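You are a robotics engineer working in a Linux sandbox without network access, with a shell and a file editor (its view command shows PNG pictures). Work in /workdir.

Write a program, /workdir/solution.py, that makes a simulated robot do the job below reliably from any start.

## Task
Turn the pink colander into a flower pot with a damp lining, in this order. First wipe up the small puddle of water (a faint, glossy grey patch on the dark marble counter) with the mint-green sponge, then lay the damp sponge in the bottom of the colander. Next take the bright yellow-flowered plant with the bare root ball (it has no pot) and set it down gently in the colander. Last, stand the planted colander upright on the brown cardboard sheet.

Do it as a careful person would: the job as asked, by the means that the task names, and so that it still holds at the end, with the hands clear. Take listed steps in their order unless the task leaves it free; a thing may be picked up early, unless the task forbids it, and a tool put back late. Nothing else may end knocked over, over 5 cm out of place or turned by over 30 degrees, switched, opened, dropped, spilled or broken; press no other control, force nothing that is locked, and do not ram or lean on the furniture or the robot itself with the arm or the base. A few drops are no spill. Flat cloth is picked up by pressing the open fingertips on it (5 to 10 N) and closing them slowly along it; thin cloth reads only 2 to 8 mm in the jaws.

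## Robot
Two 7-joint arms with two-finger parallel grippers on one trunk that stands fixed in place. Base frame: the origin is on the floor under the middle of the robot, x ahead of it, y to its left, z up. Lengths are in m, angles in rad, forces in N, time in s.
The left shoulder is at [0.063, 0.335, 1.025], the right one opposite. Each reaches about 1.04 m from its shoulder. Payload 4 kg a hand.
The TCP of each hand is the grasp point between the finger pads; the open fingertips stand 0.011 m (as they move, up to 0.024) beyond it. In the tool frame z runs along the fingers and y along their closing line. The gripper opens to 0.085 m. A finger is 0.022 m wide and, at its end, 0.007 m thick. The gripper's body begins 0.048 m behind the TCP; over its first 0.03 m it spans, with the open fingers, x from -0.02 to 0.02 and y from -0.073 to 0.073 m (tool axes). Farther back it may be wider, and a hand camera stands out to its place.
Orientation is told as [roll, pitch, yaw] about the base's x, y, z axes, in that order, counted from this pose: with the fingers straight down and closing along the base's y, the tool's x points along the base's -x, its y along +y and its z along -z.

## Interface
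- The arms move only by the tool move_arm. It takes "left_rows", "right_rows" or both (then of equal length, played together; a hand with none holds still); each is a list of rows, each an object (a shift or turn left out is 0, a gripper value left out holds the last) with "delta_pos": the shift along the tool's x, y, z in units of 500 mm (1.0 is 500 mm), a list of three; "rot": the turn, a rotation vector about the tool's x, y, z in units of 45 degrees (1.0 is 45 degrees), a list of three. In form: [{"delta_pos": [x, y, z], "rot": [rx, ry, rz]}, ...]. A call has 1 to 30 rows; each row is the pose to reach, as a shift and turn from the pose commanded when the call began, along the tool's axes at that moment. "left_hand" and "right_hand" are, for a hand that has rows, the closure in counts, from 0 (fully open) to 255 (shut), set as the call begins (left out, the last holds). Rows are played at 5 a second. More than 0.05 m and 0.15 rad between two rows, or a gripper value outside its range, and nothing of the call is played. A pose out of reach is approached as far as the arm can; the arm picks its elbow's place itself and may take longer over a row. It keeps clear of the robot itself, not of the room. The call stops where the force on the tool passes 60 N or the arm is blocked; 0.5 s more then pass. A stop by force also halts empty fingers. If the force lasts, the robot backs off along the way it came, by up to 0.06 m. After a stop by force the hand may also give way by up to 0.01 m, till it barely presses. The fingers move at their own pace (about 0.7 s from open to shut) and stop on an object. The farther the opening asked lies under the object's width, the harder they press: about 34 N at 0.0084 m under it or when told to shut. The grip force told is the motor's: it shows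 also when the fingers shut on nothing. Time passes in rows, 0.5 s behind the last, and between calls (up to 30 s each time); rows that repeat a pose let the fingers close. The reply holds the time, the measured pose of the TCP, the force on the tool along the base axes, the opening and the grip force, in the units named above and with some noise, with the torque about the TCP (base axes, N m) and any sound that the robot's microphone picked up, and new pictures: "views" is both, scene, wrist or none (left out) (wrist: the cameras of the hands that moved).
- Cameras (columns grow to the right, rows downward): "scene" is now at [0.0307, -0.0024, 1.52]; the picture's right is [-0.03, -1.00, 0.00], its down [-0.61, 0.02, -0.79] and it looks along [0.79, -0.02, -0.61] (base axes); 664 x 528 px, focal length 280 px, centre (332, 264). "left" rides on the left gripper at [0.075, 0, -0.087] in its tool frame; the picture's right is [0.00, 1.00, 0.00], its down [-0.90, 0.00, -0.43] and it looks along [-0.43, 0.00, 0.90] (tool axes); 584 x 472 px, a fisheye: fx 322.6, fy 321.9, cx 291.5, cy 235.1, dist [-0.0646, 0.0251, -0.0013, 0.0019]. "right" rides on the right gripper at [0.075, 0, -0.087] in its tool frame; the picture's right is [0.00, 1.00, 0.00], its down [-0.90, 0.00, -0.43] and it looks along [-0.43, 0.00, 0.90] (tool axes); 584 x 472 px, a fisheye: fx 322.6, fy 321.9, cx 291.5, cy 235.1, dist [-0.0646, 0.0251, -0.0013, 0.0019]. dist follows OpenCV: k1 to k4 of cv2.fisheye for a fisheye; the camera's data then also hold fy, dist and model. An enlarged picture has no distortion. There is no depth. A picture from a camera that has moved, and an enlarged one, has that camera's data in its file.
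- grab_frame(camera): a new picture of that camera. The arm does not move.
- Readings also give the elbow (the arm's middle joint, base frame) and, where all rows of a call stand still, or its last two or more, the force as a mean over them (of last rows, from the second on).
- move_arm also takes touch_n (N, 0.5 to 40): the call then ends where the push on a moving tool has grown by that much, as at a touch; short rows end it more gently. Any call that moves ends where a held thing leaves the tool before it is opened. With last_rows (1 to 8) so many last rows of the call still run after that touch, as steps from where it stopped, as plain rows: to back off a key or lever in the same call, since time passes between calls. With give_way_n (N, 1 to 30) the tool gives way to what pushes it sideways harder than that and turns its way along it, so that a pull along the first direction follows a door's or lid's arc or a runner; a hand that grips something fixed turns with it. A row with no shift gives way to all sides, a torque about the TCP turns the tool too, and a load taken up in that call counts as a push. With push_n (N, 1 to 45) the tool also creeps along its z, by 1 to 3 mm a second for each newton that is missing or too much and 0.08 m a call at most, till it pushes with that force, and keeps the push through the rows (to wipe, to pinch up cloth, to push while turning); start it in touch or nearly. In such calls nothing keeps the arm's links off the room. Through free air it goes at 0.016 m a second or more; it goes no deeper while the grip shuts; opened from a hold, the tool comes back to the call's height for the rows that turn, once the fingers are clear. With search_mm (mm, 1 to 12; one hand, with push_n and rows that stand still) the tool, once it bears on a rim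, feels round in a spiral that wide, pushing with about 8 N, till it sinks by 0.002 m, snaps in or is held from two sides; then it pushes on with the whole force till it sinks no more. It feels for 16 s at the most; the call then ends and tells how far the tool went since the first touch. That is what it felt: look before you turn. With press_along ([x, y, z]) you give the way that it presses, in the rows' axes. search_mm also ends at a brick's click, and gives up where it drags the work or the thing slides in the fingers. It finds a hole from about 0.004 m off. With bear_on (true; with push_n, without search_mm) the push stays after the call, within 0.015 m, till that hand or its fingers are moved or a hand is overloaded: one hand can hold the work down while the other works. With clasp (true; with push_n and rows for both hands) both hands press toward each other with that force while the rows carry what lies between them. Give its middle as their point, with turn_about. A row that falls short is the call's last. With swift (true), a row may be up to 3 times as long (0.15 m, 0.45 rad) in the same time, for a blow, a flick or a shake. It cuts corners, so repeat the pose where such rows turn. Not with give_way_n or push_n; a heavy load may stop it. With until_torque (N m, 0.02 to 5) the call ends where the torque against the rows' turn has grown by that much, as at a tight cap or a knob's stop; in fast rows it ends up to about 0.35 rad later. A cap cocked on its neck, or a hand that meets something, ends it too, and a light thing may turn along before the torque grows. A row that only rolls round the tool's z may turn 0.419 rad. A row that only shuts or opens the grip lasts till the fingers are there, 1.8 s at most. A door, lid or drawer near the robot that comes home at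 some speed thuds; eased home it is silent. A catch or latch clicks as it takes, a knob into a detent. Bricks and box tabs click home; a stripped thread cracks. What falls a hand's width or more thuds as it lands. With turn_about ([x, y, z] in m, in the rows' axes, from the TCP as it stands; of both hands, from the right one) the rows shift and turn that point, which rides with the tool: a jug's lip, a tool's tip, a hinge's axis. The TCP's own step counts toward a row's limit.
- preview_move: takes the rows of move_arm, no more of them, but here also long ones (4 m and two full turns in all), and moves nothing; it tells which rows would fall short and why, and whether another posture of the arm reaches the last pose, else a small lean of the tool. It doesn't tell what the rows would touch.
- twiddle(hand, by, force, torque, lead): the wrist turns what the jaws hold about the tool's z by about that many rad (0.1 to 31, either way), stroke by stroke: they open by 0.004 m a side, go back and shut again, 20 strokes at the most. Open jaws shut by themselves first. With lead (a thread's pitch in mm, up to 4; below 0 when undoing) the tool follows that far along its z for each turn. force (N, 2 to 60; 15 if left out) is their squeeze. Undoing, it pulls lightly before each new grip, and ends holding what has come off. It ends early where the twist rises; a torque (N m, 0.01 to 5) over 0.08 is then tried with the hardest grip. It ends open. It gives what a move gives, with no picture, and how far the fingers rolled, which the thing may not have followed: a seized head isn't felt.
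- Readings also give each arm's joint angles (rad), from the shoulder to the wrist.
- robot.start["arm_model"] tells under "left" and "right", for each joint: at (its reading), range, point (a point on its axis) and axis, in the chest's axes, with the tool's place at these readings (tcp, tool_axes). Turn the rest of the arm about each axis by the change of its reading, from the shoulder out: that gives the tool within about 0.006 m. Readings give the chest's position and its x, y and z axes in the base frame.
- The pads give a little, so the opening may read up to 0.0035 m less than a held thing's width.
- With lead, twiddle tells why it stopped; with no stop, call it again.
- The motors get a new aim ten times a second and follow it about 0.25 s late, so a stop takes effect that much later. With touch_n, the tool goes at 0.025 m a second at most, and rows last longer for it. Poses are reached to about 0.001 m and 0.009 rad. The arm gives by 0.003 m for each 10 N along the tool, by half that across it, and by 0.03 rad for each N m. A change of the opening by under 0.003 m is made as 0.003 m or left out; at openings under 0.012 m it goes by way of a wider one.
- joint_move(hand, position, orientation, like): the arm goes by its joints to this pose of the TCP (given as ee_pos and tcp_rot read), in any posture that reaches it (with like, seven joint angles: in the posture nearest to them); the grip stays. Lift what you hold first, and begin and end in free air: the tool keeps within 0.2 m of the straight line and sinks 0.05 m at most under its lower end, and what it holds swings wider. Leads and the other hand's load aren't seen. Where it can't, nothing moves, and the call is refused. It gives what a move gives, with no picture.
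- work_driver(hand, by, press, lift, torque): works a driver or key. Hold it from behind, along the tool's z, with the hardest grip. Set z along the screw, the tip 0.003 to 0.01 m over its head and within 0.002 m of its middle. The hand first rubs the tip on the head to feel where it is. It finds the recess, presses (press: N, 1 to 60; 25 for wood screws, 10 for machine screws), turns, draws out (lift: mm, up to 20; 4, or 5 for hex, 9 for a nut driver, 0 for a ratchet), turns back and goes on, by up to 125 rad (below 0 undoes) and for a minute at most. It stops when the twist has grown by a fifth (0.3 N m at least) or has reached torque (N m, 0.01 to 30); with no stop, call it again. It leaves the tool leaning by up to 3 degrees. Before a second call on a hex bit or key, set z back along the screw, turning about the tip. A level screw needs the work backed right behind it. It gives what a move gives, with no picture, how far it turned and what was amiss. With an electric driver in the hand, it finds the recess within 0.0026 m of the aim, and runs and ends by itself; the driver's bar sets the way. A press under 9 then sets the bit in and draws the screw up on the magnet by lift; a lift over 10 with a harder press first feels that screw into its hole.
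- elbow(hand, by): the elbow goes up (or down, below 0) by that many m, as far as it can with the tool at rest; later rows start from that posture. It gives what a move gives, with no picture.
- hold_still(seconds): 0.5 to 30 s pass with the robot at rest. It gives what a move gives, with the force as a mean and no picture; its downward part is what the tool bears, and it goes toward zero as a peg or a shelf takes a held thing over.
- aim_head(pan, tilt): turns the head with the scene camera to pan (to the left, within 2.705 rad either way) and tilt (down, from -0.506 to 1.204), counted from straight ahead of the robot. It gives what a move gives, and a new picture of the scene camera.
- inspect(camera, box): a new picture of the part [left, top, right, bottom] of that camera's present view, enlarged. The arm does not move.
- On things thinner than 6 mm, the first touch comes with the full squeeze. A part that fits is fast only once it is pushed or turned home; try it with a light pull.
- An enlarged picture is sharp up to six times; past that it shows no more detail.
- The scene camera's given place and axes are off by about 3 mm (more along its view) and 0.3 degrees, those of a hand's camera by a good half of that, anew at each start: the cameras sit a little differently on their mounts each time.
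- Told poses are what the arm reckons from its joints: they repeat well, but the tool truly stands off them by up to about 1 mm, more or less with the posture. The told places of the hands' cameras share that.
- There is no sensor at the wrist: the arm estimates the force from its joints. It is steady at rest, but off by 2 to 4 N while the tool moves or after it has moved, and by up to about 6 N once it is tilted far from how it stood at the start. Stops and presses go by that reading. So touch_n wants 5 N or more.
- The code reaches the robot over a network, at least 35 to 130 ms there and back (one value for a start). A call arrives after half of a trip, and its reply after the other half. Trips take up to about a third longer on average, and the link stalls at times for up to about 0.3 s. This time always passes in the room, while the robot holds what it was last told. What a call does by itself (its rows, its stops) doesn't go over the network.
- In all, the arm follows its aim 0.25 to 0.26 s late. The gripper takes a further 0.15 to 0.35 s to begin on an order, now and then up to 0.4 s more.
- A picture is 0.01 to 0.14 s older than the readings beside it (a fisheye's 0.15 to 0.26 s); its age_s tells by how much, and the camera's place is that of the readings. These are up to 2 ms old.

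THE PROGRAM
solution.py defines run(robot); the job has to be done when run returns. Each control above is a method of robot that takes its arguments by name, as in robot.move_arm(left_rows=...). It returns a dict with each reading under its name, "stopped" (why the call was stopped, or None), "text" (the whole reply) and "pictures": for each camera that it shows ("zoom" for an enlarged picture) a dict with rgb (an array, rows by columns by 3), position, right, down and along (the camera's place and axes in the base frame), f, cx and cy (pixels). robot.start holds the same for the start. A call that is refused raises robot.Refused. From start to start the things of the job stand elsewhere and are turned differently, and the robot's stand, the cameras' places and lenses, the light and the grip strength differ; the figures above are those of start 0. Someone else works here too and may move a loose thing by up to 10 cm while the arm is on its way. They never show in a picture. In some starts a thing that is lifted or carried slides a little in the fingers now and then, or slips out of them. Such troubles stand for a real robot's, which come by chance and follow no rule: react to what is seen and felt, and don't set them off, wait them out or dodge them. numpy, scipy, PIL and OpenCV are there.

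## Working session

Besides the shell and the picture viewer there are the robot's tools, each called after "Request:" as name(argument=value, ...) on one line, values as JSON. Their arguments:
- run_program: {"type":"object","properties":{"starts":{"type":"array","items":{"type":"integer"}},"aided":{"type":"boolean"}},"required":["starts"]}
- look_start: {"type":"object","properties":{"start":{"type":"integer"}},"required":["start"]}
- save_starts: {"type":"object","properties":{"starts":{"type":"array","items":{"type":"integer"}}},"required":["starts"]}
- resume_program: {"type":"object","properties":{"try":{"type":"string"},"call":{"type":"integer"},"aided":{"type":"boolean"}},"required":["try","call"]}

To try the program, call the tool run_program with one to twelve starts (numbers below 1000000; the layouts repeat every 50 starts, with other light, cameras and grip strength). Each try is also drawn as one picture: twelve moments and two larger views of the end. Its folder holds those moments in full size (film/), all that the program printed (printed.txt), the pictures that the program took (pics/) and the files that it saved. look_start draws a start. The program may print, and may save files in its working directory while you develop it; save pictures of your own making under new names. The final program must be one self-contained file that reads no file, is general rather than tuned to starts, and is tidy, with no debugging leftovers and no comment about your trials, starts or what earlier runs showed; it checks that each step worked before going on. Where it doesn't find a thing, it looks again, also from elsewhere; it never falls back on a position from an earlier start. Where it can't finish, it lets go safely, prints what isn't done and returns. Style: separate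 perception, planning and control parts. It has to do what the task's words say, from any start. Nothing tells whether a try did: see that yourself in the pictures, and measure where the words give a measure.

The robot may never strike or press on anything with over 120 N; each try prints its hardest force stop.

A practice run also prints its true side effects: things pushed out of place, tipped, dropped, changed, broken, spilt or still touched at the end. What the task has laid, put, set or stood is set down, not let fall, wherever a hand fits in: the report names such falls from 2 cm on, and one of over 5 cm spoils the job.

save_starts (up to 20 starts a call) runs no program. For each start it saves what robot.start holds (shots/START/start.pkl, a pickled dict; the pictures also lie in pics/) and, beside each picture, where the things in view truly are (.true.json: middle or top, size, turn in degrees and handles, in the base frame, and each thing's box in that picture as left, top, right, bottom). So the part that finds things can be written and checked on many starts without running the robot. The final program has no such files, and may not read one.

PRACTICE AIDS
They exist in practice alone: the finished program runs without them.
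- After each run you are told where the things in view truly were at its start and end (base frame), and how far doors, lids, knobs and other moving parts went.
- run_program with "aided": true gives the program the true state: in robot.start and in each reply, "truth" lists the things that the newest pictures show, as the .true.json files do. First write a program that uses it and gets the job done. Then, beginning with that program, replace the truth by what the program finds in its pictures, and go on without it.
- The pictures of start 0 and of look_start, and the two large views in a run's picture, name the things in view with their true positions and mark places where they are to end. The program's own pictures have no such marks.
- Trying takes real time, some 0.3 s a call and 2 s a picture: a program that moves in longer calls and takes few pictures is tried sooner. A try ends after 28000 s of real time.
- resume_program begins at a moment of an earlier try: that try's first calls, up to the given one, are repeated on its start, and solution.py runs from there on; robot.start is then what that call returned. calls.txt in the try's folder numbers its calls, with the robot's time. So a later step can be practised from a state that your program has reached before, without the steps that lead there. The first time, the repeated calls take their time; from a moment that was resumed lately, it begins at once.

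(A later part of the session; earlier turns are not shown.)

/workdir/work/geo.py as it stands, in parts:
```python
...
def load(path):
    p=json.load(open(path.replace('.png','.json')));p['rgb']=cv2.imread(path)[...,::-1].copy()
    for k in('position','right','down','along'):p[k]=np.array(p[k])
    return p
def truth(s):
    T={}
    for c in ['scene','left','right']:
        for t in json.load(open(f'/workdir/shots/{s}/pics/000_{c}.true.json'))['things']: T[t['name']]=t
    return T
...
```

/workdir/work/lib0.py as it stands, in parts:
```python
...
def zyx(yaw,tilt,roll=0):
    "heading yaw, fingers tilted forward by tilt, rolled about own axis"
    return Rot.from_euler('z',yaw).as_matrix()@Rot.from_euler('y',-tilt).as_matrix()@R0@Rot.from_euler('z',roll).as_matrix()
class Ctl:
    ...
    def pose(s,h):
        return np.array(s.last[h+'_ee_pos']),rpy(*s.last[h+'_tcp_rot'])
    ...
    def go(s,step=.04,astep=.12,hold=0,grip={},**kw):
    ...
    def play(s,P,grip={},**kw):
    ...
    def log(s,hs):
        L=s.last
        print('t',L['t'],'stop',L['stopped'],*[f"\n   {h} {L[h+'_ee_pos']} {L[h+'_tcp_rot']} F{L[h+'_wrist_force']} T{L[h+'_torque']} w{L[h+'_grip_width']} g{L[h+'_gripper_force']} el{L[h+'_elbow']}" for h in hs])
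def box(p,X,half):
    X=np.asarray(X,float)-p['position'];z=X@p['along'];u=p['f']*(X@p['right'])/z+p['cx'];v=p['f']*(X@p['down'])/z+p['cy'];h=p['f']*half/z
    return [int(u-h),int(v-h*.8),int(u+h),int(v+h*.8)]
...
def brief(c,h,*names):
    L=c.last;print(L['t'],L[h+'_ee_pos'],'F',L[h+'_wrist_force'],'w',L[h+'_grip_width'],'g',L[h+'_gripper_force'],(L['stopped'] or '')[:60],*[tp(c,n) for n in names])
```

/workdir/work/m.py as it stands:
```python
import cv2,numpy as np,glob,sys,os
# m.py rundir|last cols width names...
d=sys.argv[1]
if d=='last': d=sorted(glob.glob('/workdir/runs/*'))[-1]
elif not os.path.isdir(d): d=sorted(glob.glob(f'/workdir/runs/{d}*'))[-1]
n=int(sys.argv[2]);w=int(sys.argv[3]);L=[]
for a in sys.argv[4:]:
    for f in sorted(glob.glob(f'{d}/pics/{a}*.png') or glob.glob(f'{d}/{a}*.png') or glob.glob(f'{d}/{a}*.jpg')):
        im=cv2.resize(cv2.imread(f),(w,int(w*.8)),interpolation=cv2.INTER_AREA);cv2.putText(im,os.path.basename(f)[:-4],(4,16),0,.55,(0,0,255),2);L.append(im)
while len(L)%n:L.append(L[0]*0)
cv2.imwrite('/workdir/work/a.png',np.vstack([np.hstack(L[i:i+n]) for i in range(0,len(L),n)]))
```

View /workdir/work/a.png

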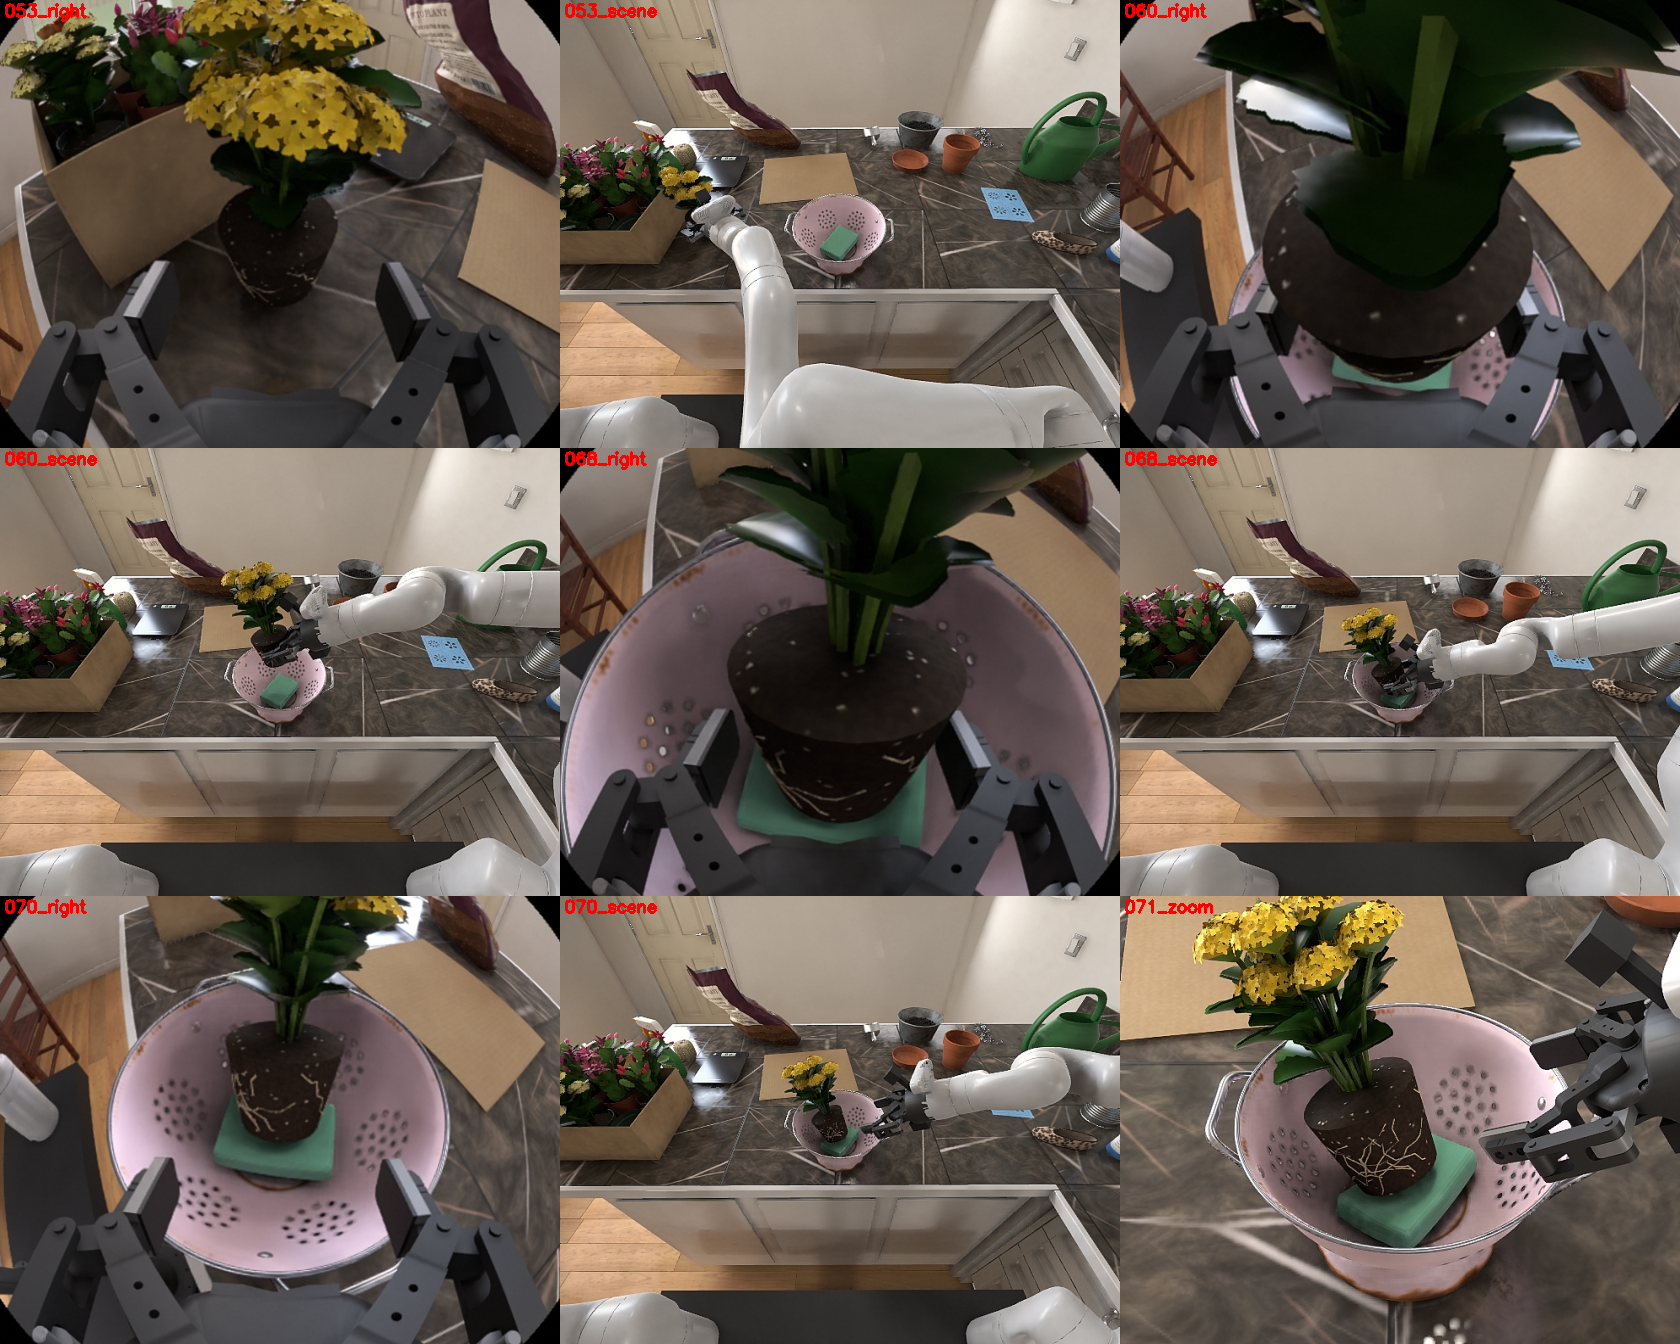

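```bash
cd /workdir && tail -3 runs/015_start10/calls.txt && cat > work/e3.py <<'E'
def run(robot):
    c=Ctl(robot);c.log=lambda h:None
    N=('colander','yellow kalanchoe')
    def rep(tag):
        print(tag,end=' ');brief(c,'right',*N);print('     T',c.last['right_torque'],c.last.get('right_mean force'),'q',c.last['right_joint angles'])
    p,R=c.pose('right');c.go(right=(p+[0,-.05,.08],R))
    C=np.array([.478,.005,0]);az=np.radians(200);u=np.array([np.cos(az),np.sin(az),0])
    G=zyx(az-np.pi,np.radians(22),np.pi/2);a=G[:,2]
    P=C+.109*u+[0,0,1.008]
    c.go(right=(P-.12*a,G),grip={'right':130},views='both');rep('pre')
    c.go(right=(P,G),step=.01,hold=2,views='both');rep('in')
    c.go(right=(None,None),grip={'right':255},hold=5);rep('shut')
    for dz in (.005,.01,.02,.03,.045):
        c.go(right=(P+[0,0,dz],G),step=.004,hold=3);rep('up')
    c.go(right=(None,None),hold=5,views='both');rep('hold')
    robot.inspect(camera='scene',box=box(c.last['pictures']['scene'],[.478,.005,1.03],.2))
E
cat work/lib0.py work/kin.py work/e3.py > solution.py
```

```text
51 110.4 s move_arm
52 113.4 s move_arm
53 113.5 s inspect
```

Request:
resume_program(try="015_start10", call=53, aided=true)

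```text
start 10: the program ran to its end; ended at 136 s after 11 calls; force stops 0; side effects: colander is still touched; picture: runs/016_start10/film.png
truly, at the start (base frame, m): mint sponge middle [0.5, -0.37, 0.922]; colander middle [0.478, 0.005, 0.976], turned 77.0 degrees; yellow kalanchoe middle [0.572, 0.413, 1.023], turned 158.0 degrees; spray card top [0.871, 0.134, 0.913], turned 98.0 degrees
truly, at the end (base frame, m): mint sponge middle [0.472, 0.003, 1.003]; colander middle [0.472, 0.004, 1.021], turned 78.0 degrees; yellow kalanchoe middle [0.505, 0.042, 1.123], turned -180.0 degrees; nursery pot middle [0.514, 0.585, 0.958], turned 90.0 degrees; cream kalanchoe middle [0.501, 0.698, 1.032], turned 90.0 degrees; nursery pot middle [0.514, 0.696, 0.958], turned 90.0 degrees
truly, parts that move: plant mister trigger turns from 0 (shut) to 20 (open) degrees: -0 at the start, -0 to -0 on the way, -0 at the end
pre 118.8 [0.3327, -0.0486, 1.1186] F [-1.6, -1.0, 1.7] w 0.0417 g 0.1  [0.478, 0.005, 0.976] 77.0 0 | [0.512, 0.042, 1.079] 179.0 27 |
     T [0.08, -0.32, 0.04] None q [-0.517, 0.232, -1.751, 1.717, 0.559, 1.248, 0.59]
in 122.3 [0.3756, -0.032, 1.0067] F [0.1, 0.2, 1.2] w 0.0417 g 0.1  [0.478, 0.005, 0.976] 77.0 0 | [0.512, 0.042, 1.079] 179.0 27 |
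     T [-0.07, -0.1, 0.06] [-0.08, 0.02, 0.67] q [-0.101, 0.37, -1.285, 1.909, 0.773, 0.963, 0.398]
shut 125.0 [0.3769, -0.0316, 1.0082] F [1.8, -1.5, 3.2] w 0.0043 g 42.3  [0.473, 0.005, 0.977] 78.0 1 | [0.507, 0.041, 1.08] 180.0 26 |
     T [0.17, 0.03, -0.08] [1.32, -0.85, 2.81] q [-0.103, 0.374, -1.286, 1.899, 0.766, 0.972, 0.405]
up 126.6 [0.3744, -0.0328, 1.0103] F [-1.3, -1.6, -5.7] w 0.0043 g 42.4  [0.47, 0.004, 0.977] 78.0 1 | [0.504, 0.042, 1.08] -180.0 27 |
     T [0.19, 0.37, 0.03] [-0.72, -0.67, -5.31] q [-0.093, 0.375, -1.286, 1.887, 0.757, 0.998, 0.415]
up 128.2 [0.375, -0.0323, 1.0195] F [0.1, -0.6, -6.6] w 0.0043 g 42.1  [0.472, 0.004, 0.99] 78.0 2 | [0.503, 0.041, 1.093] -180.0 26 |
     T [-0.22, 0.77, 0.02] [-0.9, -0.04, -7.0] q [-0.117, 0.344, -1.304, 1.892, 0.752, 0.984, 0.419]
up 130.0 [0.3756, -0.0323, 1.0282] F [-1.6, -0.2, -6.8] w 0.0043 g 42.8  [0.472, 0.005, 0.997] 79.0 1 | [0.503, 0.043, 1.1] -179.0 26 |
     T [-0.34, 0.58, 0.03] [-1.64, -0.2, -6.89] q [-0.138, 0.342, -1.325, 1.868, 0.73, 1.009, 0.457]
up 131.8 [0.3755, -0.0329, 1.038] F [-0.8, -0.3, -6.1] w 0.0043 g 42.0  [0.472, 0.004, 1.007] 78.0 1 | [0.504, 0.041, 1.11] -180.0 26 |
     T [-0.4, 0.59, 0.21] [-0.81, -0.02, -6.35] q [-0.166, 0.332, -1.347, 1.843, 0.702, 1.028, 0.482]
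up 133.8 [0.3761, -0.0325, 1.0533] F [-1.1, -0.7, -7.5] w 0.0043 g 42.7  [0.472, 0.004, 1.021] 78.0 1 | [0.505, 0.042, 1.123] -180.0 27 |
     T [-0.23, 0.61, -0.07] [-1.08, -0.37, -7.54] q [-0.171, 0.328, -1.361, 1.792, 0.674, 1.086, 0.518]
hold 135.7 [0.3761, -0.0325, 1.0533] F [-1.0, -0.6, -7.6] w 0.0043 g 42.2  [0.472, 0.004, 1.021] 78.0 1 | [0.505, 0.042, 1.123] -180.0 27 |
     T [-0.24, 0.63, -0.07] [-1.04, -0.63, -7.52] q [-0.171, 0.328, -1.361, 1.792, 0.674, 1.086, 0.518]
```

```bash
cd /workdir && python work/m.py 016 3 560 0
```

```text
(no output)
```

View /workdir/work/a.png

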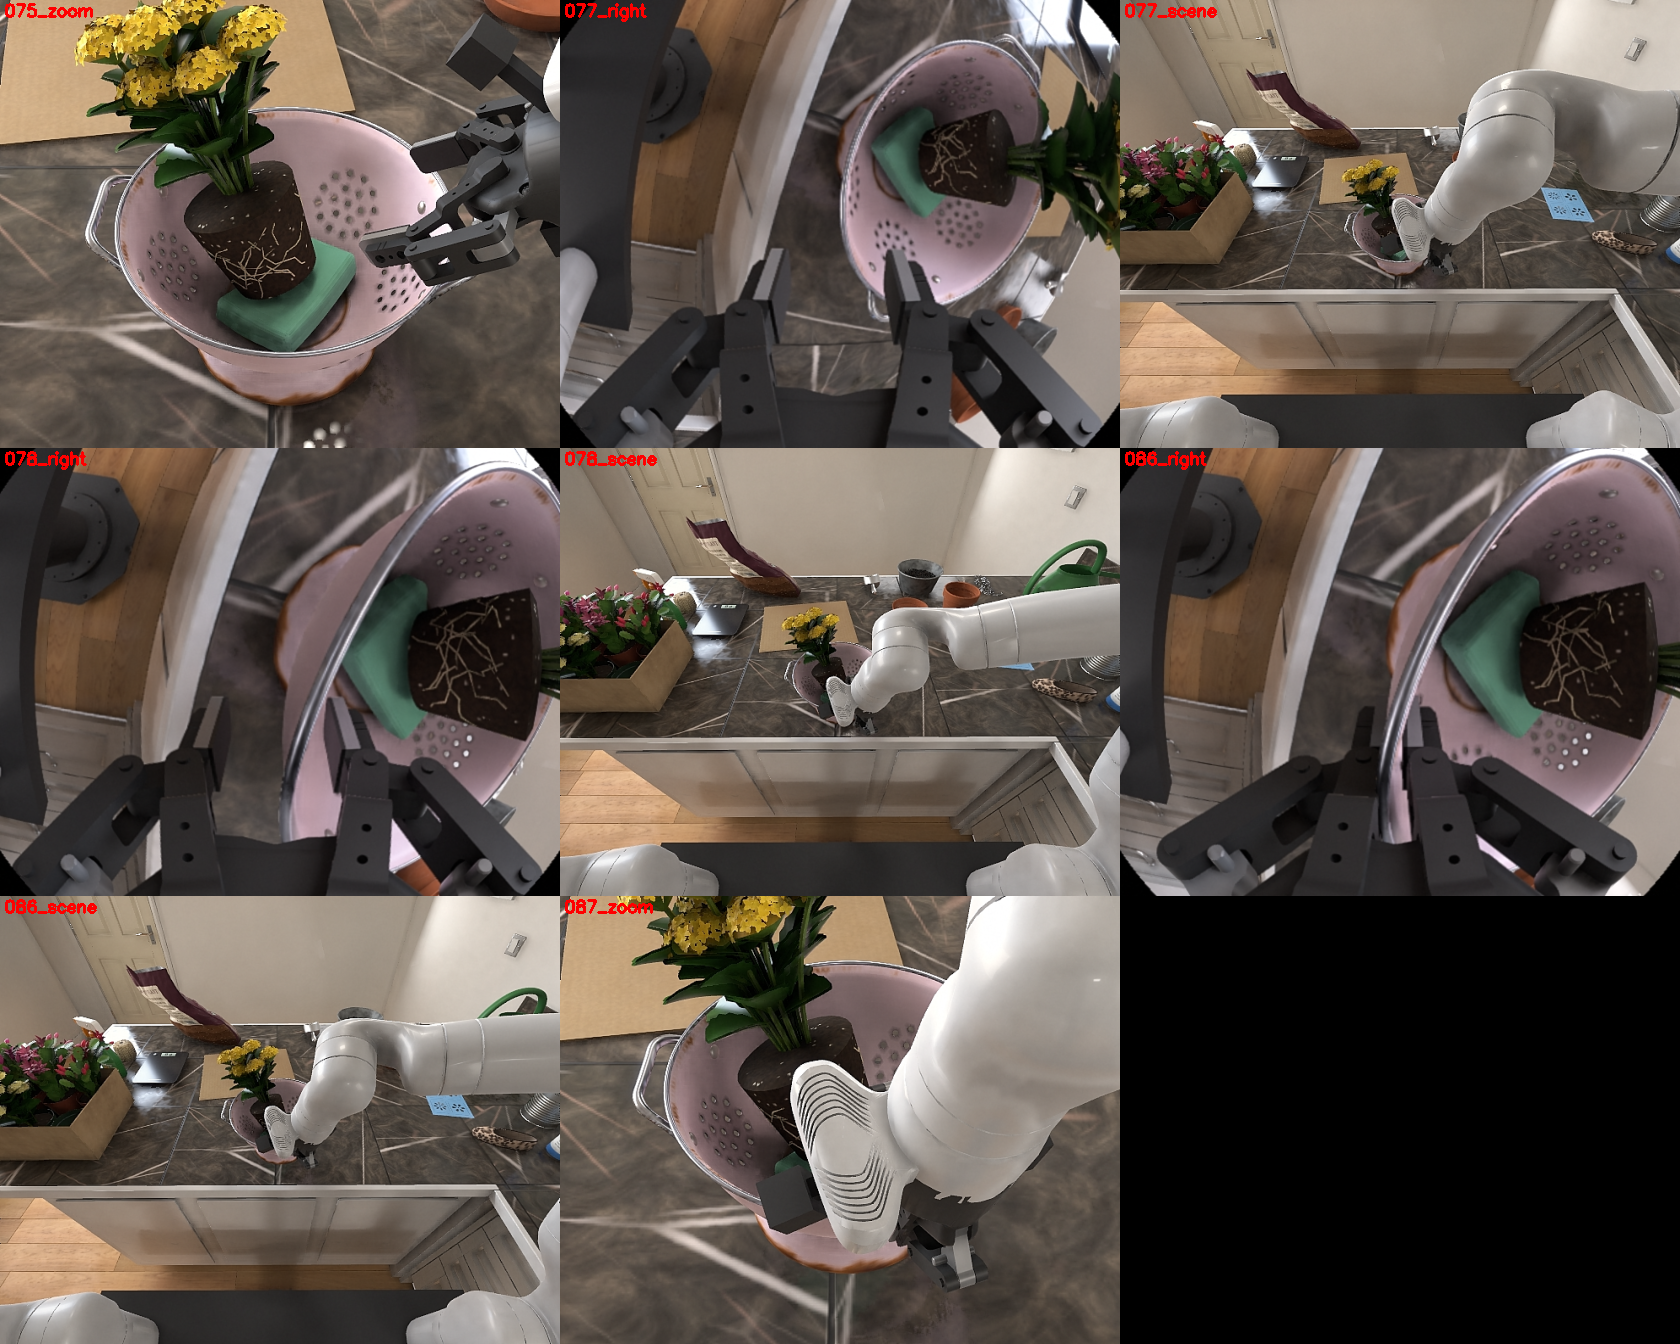

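```bash
cd /workdir && cat > work/e2.py <<'E'
def axis(c):
    for t in c.last['truth']:
        if t['name']=='yellow kalanchoe':
            y=np.radians(t['yaw']);return np.array(t['centre'])+Rot.from_euler('z',y).apply([.002,-.0096,-.071]),t['yaw'],t['tilt']
def run(robot):
    c=Ctl(robot);c.log=lambda h:None
    N=('yellow kalanchoe','colander','mint sponge')
    def rep(tag):
        print(tag,end=' ');brief(c,'right',*N)
    p,R=c.pose('right');c.go(right=(np.r_[p[:2],1.12],R))
    H=np.radians(45)
    G=zyx(H,0,np.pi);C=np.array([.478,.005,1.12])
    c.go(right=(C,G));C[2]=.99;c.go(right=(C,G),step=.02);C[2]=.966;c.go(right=(C,G),step=.004,hold=1)
    c.go(right=(None,None),grip={'right':30},hold=3);C[2]=1.15;c.go(right=(C,G),step=.03,grip={'right':30},views='scene');rep('sponge')
    G=zyx(np.radians(45),np.radians(70),np.pi);a=G[:,2];pl,_,_=axis(c);pl[2]=.952
    c.go(right=(pl-.09*a+[0,0,.2],G),grip={'right':0})
    c.go(right=(pl-.09*a,G),step=.03,views='wrist');rep('pre')
    c.go(right=(pl-[0,0,.004],G),step=.01,hold=1);rep('in')
    pl[2]=.957;c.go(right=(pl,G),step=.004,hold=1);rep('in')
    c.go(right=(None,None),grip={'right':33},hold=3,views='wrist');rep('shut')
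    c.go(right=(pl+[0,0,.03],G),step=.008);rep('up')
    G=zyx(np.radians(45),np.radians(58),np.pi)
    c.go(right=(pl+[0,0,.15],G),step=.02,astep=.08);rep('high')
    tgt=np.array([.478,.005,1.107])
    c.go(right=(tgt,G),step=.03,astep=.08,views='both');rep('over')
    tgt[2]=1.045
    c.go(right=(tgt,G),step=.015,hold=2,views='wrist');rep('low')
E
cat work/lib0.py work/kin.py work/e2.py > solution.py
```

```text
(no output)
```

Request:
resume_program(try="007_start10", call=29, aided=true)

```text
start 10: the program ran to its end; ended at 98 s after 15 calls; force stops 0; side effects: kalanchoe yellow is still touched; picture: runs/017_start10/film.png
truly, at the start (base frame, m): mint sponge middle [0.5, -0.37, 0.922]; colander middle [0.478, 0.005, 0.976], turned 77.0 degrees; yellow kalanchoe middle [0.572, 0.413, 1.023], turned 158.0 degrees; spray card top [0.871, 0.134, 0.913], turned 98.0 degrees
truly, at the end (base frame, m): mint sponge middle [0.478, 0.005, 0.963]; colander middle [0.478, 0.005, 0.976], turned 77.0 degrees; yellow kalanchoe middle [0.49, 0.007, 1.114], turned 159.0 degrees; spray card top [0.871, 0.134, 0.913], turned 98.0 degrees; nursery pot middle [0.514, 0.585, 0.958], turned 90.0 degrees; cream kalanchoe middle [0.501, 0.698, 1.032], turned 90.0 degrees; scrap cardboard sheet middle [0.871, 0.134, 0.912], turned 98.0 degrees; nursery pot middle [0.514, 0.696, 0.958], turned 90.0 degrees
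truly, parts that move: plant mister trigger turns from 0 (shut) to 20 (open) degrees: -0 at the start, -0 to -0 on the way, -0 at the end
sponge 75.7 [0.4786, 0.0044, 1.1504] F [0.3, -0.5, 1.8] w 0.0757 g 0.0  [0.572, 0.413, 1.023] 158.0 0 | [0.478, 0.005, 0.976] 77.0 0 | [0.478, 0.005, 0.963] |
pre 80.8 [0.5137, 0.3635, 0.9825] F [0.6, 0.2, -0.7] w 0.085 g 0.1  [0.572, 0.413, 1.023] 158.0 0 | [0.478, 0.005, 0.976] 77.0 0 | [0.478, 0.005, 0.963] |
in 83.6 [0.5739, 0.4226, 0.9478] F [-1.1, -0.9, 0.6] w 0.085 g 0.0  [0.572, 0.413, 1.023] 158.0 0 | [0.478, 0.005, 0.976] 77.0 0 | [0.478, 0.005, 0.963] |
in 85.0 [0.574, 0.4228, 0.9571] F [-1.7, -1.3, -0.6] w 0.085 g 0.1  [0.573, 0.413, 1.023] 159.0 0 | [0.478, 0.005, 0.976] 77.0 0 | [0.478, 0.005, 0.963] |
shut 86.9 [0.5737, 0.4227, 0.9576] F [-2.2, -1.5, 0.9] w 0.0819 g 43.9  [0.573, 0.413, 1.023] 159.0 0 | [0.478, 0.005, 0.976] 77.0 0 | [0.478, 0.005, 0.963] |
up 88.4 [0.5737, 0.4229, 0.9864] F [-0.9, -1.2, -3.1] w 0.0819 g 43.7  [0.573, 0.414, 1.052] 159.0 1 | [0.478, 0.005, 0.976] 77.0 0 | [0.478, 0.005, 0.963] |
high 91.2 [0.5737, 0.4237, 1.1072] F [-0.6, 0.1, -3.3] w 0.0807 g 38.4  [0.584, 0.426, 1.176] 159.0 13 | [0.478, 0.005, 0.976] 77.0 0 | [0.478, 0.005, 0.963] |
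over 95.9 [0.4787, 0.0045, 1.1047] F [0.7, -0.3, -0.8] w 0.0807 g 38.2  [0.49, 0.006, 1.174] 160.0 13 | [0.478, 0.005, 0.976] 77.0 0 | [0.478, 0.005, 0.963] |
low 98.0 [0.4789, 0.005, 1.0448] F [1.1, 1.2, -2.6] w 0.0807 g 38.6  [0.49, 0.007, 1.114] 159.0 12 | [0.478, 0.005, 0.976] 77.0 0 | [0.478, 0.005, 0.963] |
```

```bash
cd /workdir && tail -2 runs/017_start10/calls.txt && cat > work/e4.py <<'E'
def run(robot):
    c=Ctl(robot);c.log=lambda h:None
    N=('yellow kalanchoe','colander','mint sponge')
    def rep(tag):
        print(tag,end=' ');brief(c,'right',*N);print('      ',c.last.get('right_mean force'),c.last['right_torque'])
    G=zyx(np.radians(45),np.radians(57),np.pi);a=G[:,2]
    tgt=np.array([.478,.005,1.04])+.006*np.array([a[0],a[1],0])/np.hypot(a[0],a[1])
    for z in (1.036,1.032,1.029,1.026,1.023,1.02):
        tgt[2]=z;c.go(right=(tgt,G),step=.004,hold=3);rep('z')
    c.go(right=(None,None),grip={'right':0},hold=3,views='both');rep('open')
    for d in (.01,.02,.03,.05):
        c.go(right=(tgt-d*a,G),step=.005);rep('out')
    c.go(right=(tgt-.12*a,G),step=.01,hold=3,views='both');rep('out')
    robot.inspect(camera='scene',box=box(c.last['pictures']['scene'],[.478,.005,1.03],.2))
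E
cat work/lib0.py work/kin.py work/e4.py > solution.py
```

```text
43 95.9 s move_arm
44 98.0 s move_arm
```

Request:
resume_program(try="017_start10", call=44, aided=true)

```text
start 10: the program ran to its end; ended at 118 s after 13 calls; force stops 0; side effects: none; picture: runs/018_start10/film.png
truly, at the start (base frame, m): mint sponge middle [0.5, -0.37, 0.922]; colander middle [0.478, 0.005, 0.976], turned 77.0 degrees; yellow kalanchoe middle [0.572, 0.413, 1.023], turned 158.0 degrees; spray card top [0.871, 0.134, 0.913], turned 98.0 degrees
truly, at the end (base frame, m): mint sponge middle [0.467, -0.007, 0.957]; colander middle [0.467, -0.006, 0.976], turned 78.0 degrees; yellow kalanchoe middle [0.464, -0.023, 1.081], turned 163.0 degrees; spray card top [0.871, 0.134, 0.913], turned 98.0 degrees; nursery pot middle [0.514, 0.585, 0.958], turned 90.0 degrees; cream kalanchoe middle [0.501, 0.698, 1.032], turned 90.0 degrees; nursery pot middle [0.514, 0.696, 0.958], turned 90.0 degrees
truly, parts that move: plant mister trigger turns from 0 (shut) to 20 (open) degrees: -0 at the start, -0 to -0 on the way, -0 at the end
z 99.9 [0.4824, 0.0084, 1.0359] F [-0.8, -0.2, -1.6] w 0.0819 g 43.8  [0.492, 0.01, 1.101] 159.0 13 | [0.478, 0.005, 0.976] 77.0 0 | [0.478, 0.005, 0.963] |
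       [-0.89, -0.18, -1.69] [-0.13, -0.15, 0.02]
z 101.3 [0.4817, 0.0097, 1.0318] F [0.4, -0.8, -1.3] w 0.0819 g 44.0  [0.492, 0.011, 1.097] 158.0 13 | [0.478, 0.005, 0.976] 77.0 0 | [0.478, 0.005, 0.963] |
       [0.46, -1.16, -1.48] [-0.04, -0.09, 0.33]
z 102.8 [0.4827, 0.0097, 1.0292] F [-0.4, 0.8, -2.9] w 0.0819 g 43.3  [0.492, 0.01, 1.094] 158.0 13 | [0.478, 0.005, 0.976] 77.0 0 | [0.478, 0.005, 0.963] |
       [-0.19, 0.78, -2.82] [-0.05, -0.32, -0.22]
z 104.2 [0.4826, 0.0088, 1.0258] F [0.0, 0.0, -2.4] w 0.0819 g 44.1  [0.492, 0.01, 1.091] 159.0 14 | [0.478, 0.005, 0.976] 77.0 0 | [0.478, 0.005, 0.961] |
       [0.2, 0.03, -2.55] [-0.03, -0.19, 0.02]
z 105.6 [0.4822, 0.0095, 1.0242] F [0.7, -1.2, 2.6] w 0.0819 g 43.9  [0.492, 0.011, 1.089] 158.0 14 | [0.478, 0.005, 0.976] 77.0 0 | [0.477, 0.005, 0.96] |
       [0.71, -0.25, 1.51] [-0.32, 0.21, 0.34]
z 107.2 [0.4823, 0.0096, 1.0225] F [0.3, -1.3, 7.7] w 0.0819 g 43.6  [0.492, 0.012, 1.087] 158.0 14 | [0.478, 0.005, 0.976] 77.0 0 | [0.477, 0.005, 0.959] |
       [0.54, -0.8, 8.62] [-0.64, 0.6, 0.08]
open 110.0 [0.4821, 0.0098, 1.0226] F [0.3, -0.2, 0.0] w 0.085 g 0.0  [0.492, 0.013, 1.086] 159.0 16 | [0.478, 0.005, 0.976] 77.0 0 | [0.477, 0.004, 0.957] |
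       [0.25, -0.54, -0.18] [-0.05, -0.21, -0.07]
out 111.0 [0.4757, 0.004, 1.0243] F [0.9, 2.6, 4.5] w 0.085 g 0.1  [0.483, 0.005, 1.091] 162.0 12 | [0.474, 0.002, 0.981] 78.0 4 | [0.474, 0.002, 0.962] |
       None [-0.47, 0.27, -0.13]
out 112.2 [0.471, -0.0034, 1.0285] F [0.1, 2.1, 2.5] w 0.085 g 0.1  [0.482, -0.001, 1.085] 163.0 15 | [0.467, -0.006, 0.976] 78.0 0 | [0.466, -0.007, 0.957] |
       None [-0.13, 0.06, -0.24]
out 113.4 [0.4641, -0.0098, 1.0361] F [-0.6, 1.1, -0.8] w 0.085 g 0.1  [0.481, -0.002, 1.085] 162.0 15 | [0.467, -0.006, 0.976] 78.0 0 | [0.466, -0.007, 0.957] |
       None [0.02, -0.22, -0.26]
out 115.0 [0.4526, -0.0204, 1.0466] F [-0.9, 0.0, 0.1] w 0.085 g 0.1  [0.478, -0.003, 1.085] 163.0 13 | [0.467, -0.006, 0.976] 78.0 0 | [0.466, -0.007, 0.957] |
       None [-0.02, -0.32, -0.13]
out 117.8 [0.4108, -0.0612, 1.0863] F [-0.5, 0.3, -1.2] w 0.085 g 0.2  [0.464, -0.023, 1.081] 163.0 1 | [0.467, -0.006, 0.976] 78.0 0 | [0.467, -0.007, 0.957] |
       [0.11, 0.75, 0.09] [0.19, -0.54, -0.15]
```

```bash
cd /workdir && cat runs/018_start10/printed.txt | head -12
```

```text
z 99.9 [0.4824, 0.0084, 1.0359] F [-0.8, -0.2, -1.6] w 0.0819 g 43.8  [0.492, 0.01, 1.101] 159.0 13 | [0.478, 0.005, 0.976] 77.0 0 | [0.478, 0.005, 0.963] |
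       [-0.89, -0.18, -1.69] [-0.13, -0.15, 0.02]
z 101.3 [0.4817, 0.0097, 1.0318] F [0.4, -0.8, -1.3] w 0.0819 g 44.0  [0.492, 0.011, 1.097] 158.0 13 | [0.478, 0.005, 0.976] 77.0 0 | [0.478, 0.005, 0.963] |
       [0.46, -1.16, -1.48] [-0.04, -0.09, 0.33]
z 102.8 [0.4827, 0.0097, 1.0292] F [-0.4, 0.8, -2.9] w 0.0819 g 43.3  [0.492, 0.01, 1.094] 158.0 13 | [0.478, 0.005, 0.976] 77.0 0 | [0.478, 0.005, 0.963] |
       [-0.19, 0.78, -2.82] [-0.05, -0.32, -0.22]
z 104.2 [0.4826, 0.0088, 1.0258] F [0.0, 0.0, -2.4] w 0.0819 g 44.1  [0.492, 0.01, 1.091] 159.0 14 | [0.478, 0.005, 0.976] 77.0 0 | [0.478, 0.005, 0.961] |
       [0.2, 0.03, -2.55] [-0.03, -0.19, 0.02]
z 105.6 [0.4822, 0.0095, 1.0242] F [0.7, -1.2, 2.6] w 0.0819 g 43.9  [0.492, 0.011, 1.089] 158.0 14 | [0.478, 0.005, 0.976] 77.0 0 | [0.477, 0.005, 0.96] |
       [0.71, -0.25, 1.51] [-0.32, 0.21, 0.34]
z 107.2 [0.4823, 0.0096, 1.0225] F [0.3, -1.3, 7.7] w 0.0819 g 43.6  [0.492, 0.012, 1.087] 158.0 14 | [0.478, 0.005, 0.976] 77.0 0 | [0.477, 0.005, 0.959] |
       [0.54, -0.8, 8.62] [-0.64, 0.6, 0.08]
```

```bash
cd /workdir && cat > work/a.py <<'E'
import sys;sys.path.insert(0,'work')
from geo import *
from kin import *
np.set_printoptions(precision=3,suppress=True,linewidth=160)
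for s in range(0,30,3):
    S=pickle.load(open(f'shots/{s}/start.pkl','rb'))
    print(s,S['left_ee_pos'],S['right_ee_pos'],S['left_joint angles'],S['right_joint angles'],S['chest position'])
print(S.keys())
for h in('left','right'):
    m=S['arm_model'][h];print(h,m['range']);print(np.array(m['point']));print(np.array(m['axis']))
E
python work/a.py; grep -h -i "fall short\|posture" -r runs/*/printed.txt | cut -c1-600 | head
```

```text
0 [0.3609, 0.1076, 1.2332] [0.3103, -0.2128, 1.2331] [0.571, 0.187, -0.087, 1.045, 0.017, 1.908, 2.491] [1.319, -0.106, 0.764, 1.328, 0.077, 1.89, 2.608] [-0.0, -0.0002, 1.0249]
3 [0.3404, 0.1608, 1.2334] [0.3543, -0.1268, 1.2337] [0.349, 0.077, -0.215, 1.178, 0.017, 1.89, 2.583] [0.541, 0.145, -0.077, 1.096, 0.012, 1.899, 2.529] [-0.0001, -0.0, 1.0249]
6 [0.3468, 0.1462, 1.233] [0.3252, -0.1887, 1.2565] [0.496, 0.105, -0.082, 1.145, 0.007, 1.894, 2.564] [0.485, 0.024, 0.002, 1.154, -0.002, 1.965, 2.656] [-0.0, 0.0001, 1.025]
9 [0.3602, 0.109, 1.2335] [0.3526, -0.1316, 1.2339] [0.545, 0.187, -0.117, 1.047, 0.023, 1.909, 2.489] [0.532, 0.134, -0.075, 1.108, 0.01, 1.897, 2.538] [-0.0, 0.0002, 1.0249]
12 [0.3396, 0.1629, 1.2331] [0.3535, -0.1283, 1.2333] [0.532, 0.065, -0.003, 1.189, 0.0, 1.888, 2.606] [0.548, 0.141, -0.061, 1.101, 0.009, 1.899, 2.536] [0.0002, 0.0002, 1.0248]
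15 [0.3338, 0.1751, 1.2329] [0.36, -0.1088, 1.2327] [0.508, 0.038, -0.003, 1.218, 0.0, 1.885, 2.628] [0.609, 0.183, -0.03, 1.052, 0.005, 1.908, 2.506] [0.0001, 0.0, 1.0248]
18 [0.3704, 0.0659, 1.2333] [0.342, -0.1564, 1.2335] [0.583, 0.284, -0.194, 0.922, 0.058, 1.939, 2.391] [0.501, 0.077, -0.052, 1.175, 0.003, 1.887, 2.594] [-0.0002, -0.0, 1.0249]
21 [0.3576, 0.1165, 1.2333] [0.3401, -0.161, 1.2337] [0.499, 0.171, -0.159, 1.066, 0.028, 1.906, 2.496] [0.534, 0.068, -0.005, 1.185, 0.0, 1.888, 2.602] [-0.0, 0.0001, 1.0248]
24 [0.3615, 0.1026, 1.2336] [0.3452, -0.1498, 1.2334] [0.578, 0.197, -0.089, 1.033, 0.017, 1.911, 2.484] [0.503, 0.094, -0.066, 1.157, 0.007, 1.89, 2.574] [-0.0001, 0.0001, 1.0249]
27 [0.3315, 0.1781, 1.2337] [0.3387, -0.1656, 1.2332] [0.564, 0.028, 0.059, 1.227, -0.002, 1.885, 2.637] [0.527, 0.059, -0.002, 1.194, 0.0, 1.888, 2.613] [0.0001, 0.0, 1.0249]
dict_keys(['stopped', 'text', 't', 'left_ee_pos', 'left_tcp_rot', 'left_wrist_force', 'left_torque', 'left_grip_width', 'left_gripper_force', 'left_joint angles', 'left_elbow', 'right_ee_pos', 'right_tcp_rot', 'right_wrist_force', 'right_torque', 'right_grip_width', 'right_gripper_force', 'right_joint angles', 'right_elbow', 'chest position', 'chest axes', 'head pan, tilt', 'pictures', 'arm_model'])
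left [[-3.05433, 3.05433], [-2.19911, 2.19911], [-3.05433, 3.05433], [0.03491, 2.53073], [-3.05433, 3.05433], [-2.04204, 2.04204], [-3.05433, 3.05433]]
[[ 0.06   0.33  -0.128]
 [ 0.063  0.335  0.   ]
 [ 0.071  0.337  0.21 ]
 [ 0.073  0.328  0.421]
 [ 0.243  0.227  0.485]
 [ 0.332  0.178  0.518]
 [ 0.332  0.178  0.351]]
[[ 0.     0.    -1.   ]
 [ 0.534  0.845  0.   ]
 [ 0.023 -0.015  1.   ]
 [ 0.482  0.876  0.002]
 [ 0.833 -0.459  0.31 ]
 [ 0.483  0.876  0.001]
 [ 0.001  0.    -1.   ]]
right [[-3.05433, 3.05433], [-2.19911, 2.19911], [-3.05433, 3.05433], [0.03491, 2.53073], [-3.05433, 3.05433], [-2.04204, 2.04204], [-3.05433, 3.05433]]
[[ 0.06  -0.33  -0.128]
 [ 0.063 -0.335  0.   ]
 [ 0.077 -0.334  0.21 ]
 [ 0.084 -0.322  0.42 ]
 [ 0.252 -0.217  0.485]
 [ 0.339 -0.166  0.518]
 [ 0.339 -0.166  0.351]]
[[ 0.     0.     1.   ]
 [-0.503  0.864  0.   ]
 [-0.051 -0.03  -0.998]
 [-0.504  0.863  0.   ]
 [-0.82  -0.479 -0.312]
 [-0.504  0.864  0.   ]
 [ 0.     0.     1.   ]]
{'stopped': None, 'text': 'left hand would fall short: row 1, 2 (row 1: joint 6, 7 at its end (1 is at the shoulder); short by 0.178 m and 0.0 rad; no clear posture reaches the last pose from here; it does with the tool turned by [-0.192, 0.0, -0.489] rad about the base axes)', 'left hand would fall short': 'row 1, 2 (row 1: joint 6, 7 at its end (1 is at the shoulder); short by 0.178 m and 0.0 rad; no clear posture reaches the last pose from here; it does with the tool turned by [-0.192, 0.0, -0.489] rad about the base axes)', 'truth': [{'name': 'mint sponge', 'centre': [0.5, -0.37, 0.922], '
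```

```bash
cd /workdir && df -h . | tail -1 && mkdir -p work/src && cat > work/dev.py <<'E'


import json as _json
class _Spy:
    """dev only: notes the truth beside each picture"""
    def __init__(s, robot):
        s.__dict__.update(_r=robot, log=[], truth={t['name']: t for t in robot.start.get('truth', [])}, tag='')
    def __getattr__(s, k):
        f = getattr(s._r, k)
        if not callable(f) or k == 'Refused':
            return f
        def call(**kw):
            r = f(**kw)
            for t in r.get('truth', []):
                s.truth[t['name']] = t
            for cam, p in (r.get('pictures') or {}).items():
                s.log.append(dict(cam=cam, of=kw.get('camera', cam), tag=s.tag, t=r.get('t'), pos=[float(x) for x in p['position']], f=float(p['f']), truth=dict(s.truth),
                                  state={k: v for k, v in r.items() if k.endswith(('ee_pos', 'tcp_rot', 'grip_width'))}))
            if r.get('pictures'):
                _json.dump(s.log, open('piclog.json', 'w'))
            return r
        return call
E
cat > work/e5.py <<'E'
SH={'left':np.array([.063,.335,1.025]),'right':np.array([.063,-.335,1.025])}
NEU=zyx(0,0,np.pi)
def polar(h,p,R):
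    d=p-SH[h];az=np.arctan2(d[1],d[0]);Q=Rot.from_euler('z',-az).as_matrix()@R
    z=Q[:,2];ax=np.cross([0,0,-1],z);sw=ax/max(np.linalg.norm(ax),1e-9)*np.arccos(np.clip(-z[2],-1,1))
    T=Rot.from_rotvec(-sw).as_matrix()@Q@NEU.T
    return np.array([np.hypot(d[0],d[1]),az,p[2],sw[0],sw[1],np.arctan2(T[1,0],T[0,0])])
def unpolar(h,v):
    Z=Rot.from_euler('z',v[1])
    return np.r_[SH[h][:2]+Z.apply([v[0],0,0])[:2],v[2]],(Z*Rot.from_rotvec([v[3],v[4],0])*Rot.from_euler('z',v[5])).as_matrix()@NEU
def swing(c,grip={},views=None,**T):
    A={h:(polar(h,*c.pose(h)),polar(h,np.array(T[h][0],float),T[h][1])) for h in T}
    n=1
    while True:
        P={h:[unpolar(h,a+(b-a)*i/n) for i in range(n+1)] for h,(a,b) in A.items()}
        if all(np.linalg.norm(u[0]-v[0])<.04 and Rot.from_matrix(u[1].T@v[1]).magnitude()<.14 for L in P.values() for u,v in zip(L,L[1:])):break
        n+=1
    return c.play({h:L[1:] for h,L in P.items()},grip,views=views)
def run(robot):
    robot=_Spy(robot);c=Ctl(robot)
    pk=lambda h,s:unpolar(h,[.37,s*np.radians(65),1.24,0,0,0])
    swing(c,left=pk('left',1),right=pk('right',-1))
    print(c.last['left_joint angles'],c.last['right_joint angles'])
    robot.tag='survey';r=robot.aim_head(pan=0,tilt=.72);S=r['pictures']['scene']
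    sp=np.array(robot.truth['mint sponge']['centre']);pu=sp+[.145,.02,-.012]
    robot.tag='z2';robot.inspect(camera='scene',box=[332,130,664,394])
    robot.tag='z4';robot.inspect(camera='scene',box=box(S,pu,.22))
    robot.tag='col';robot.inspect(camera='scene',box=box(S,robot.truth['colander']['centre'],.2))
    robot.tag='wr';swing(c,right=(sp+[-.02,0,.2],zyx(np.radians(-35),0,np.pi)),views='wrist')
    robot.tag='wr2';swing(c,right=(sp+[-.03,0,.22],zyx(np.radians(0),np.radians(45),np.pi)),views='wrist')
E
cat work/lib0.py work/dev.py work/e5.py > solution.py
```

```text
/dev/vda        252G  1.7G   80G   3% /
```

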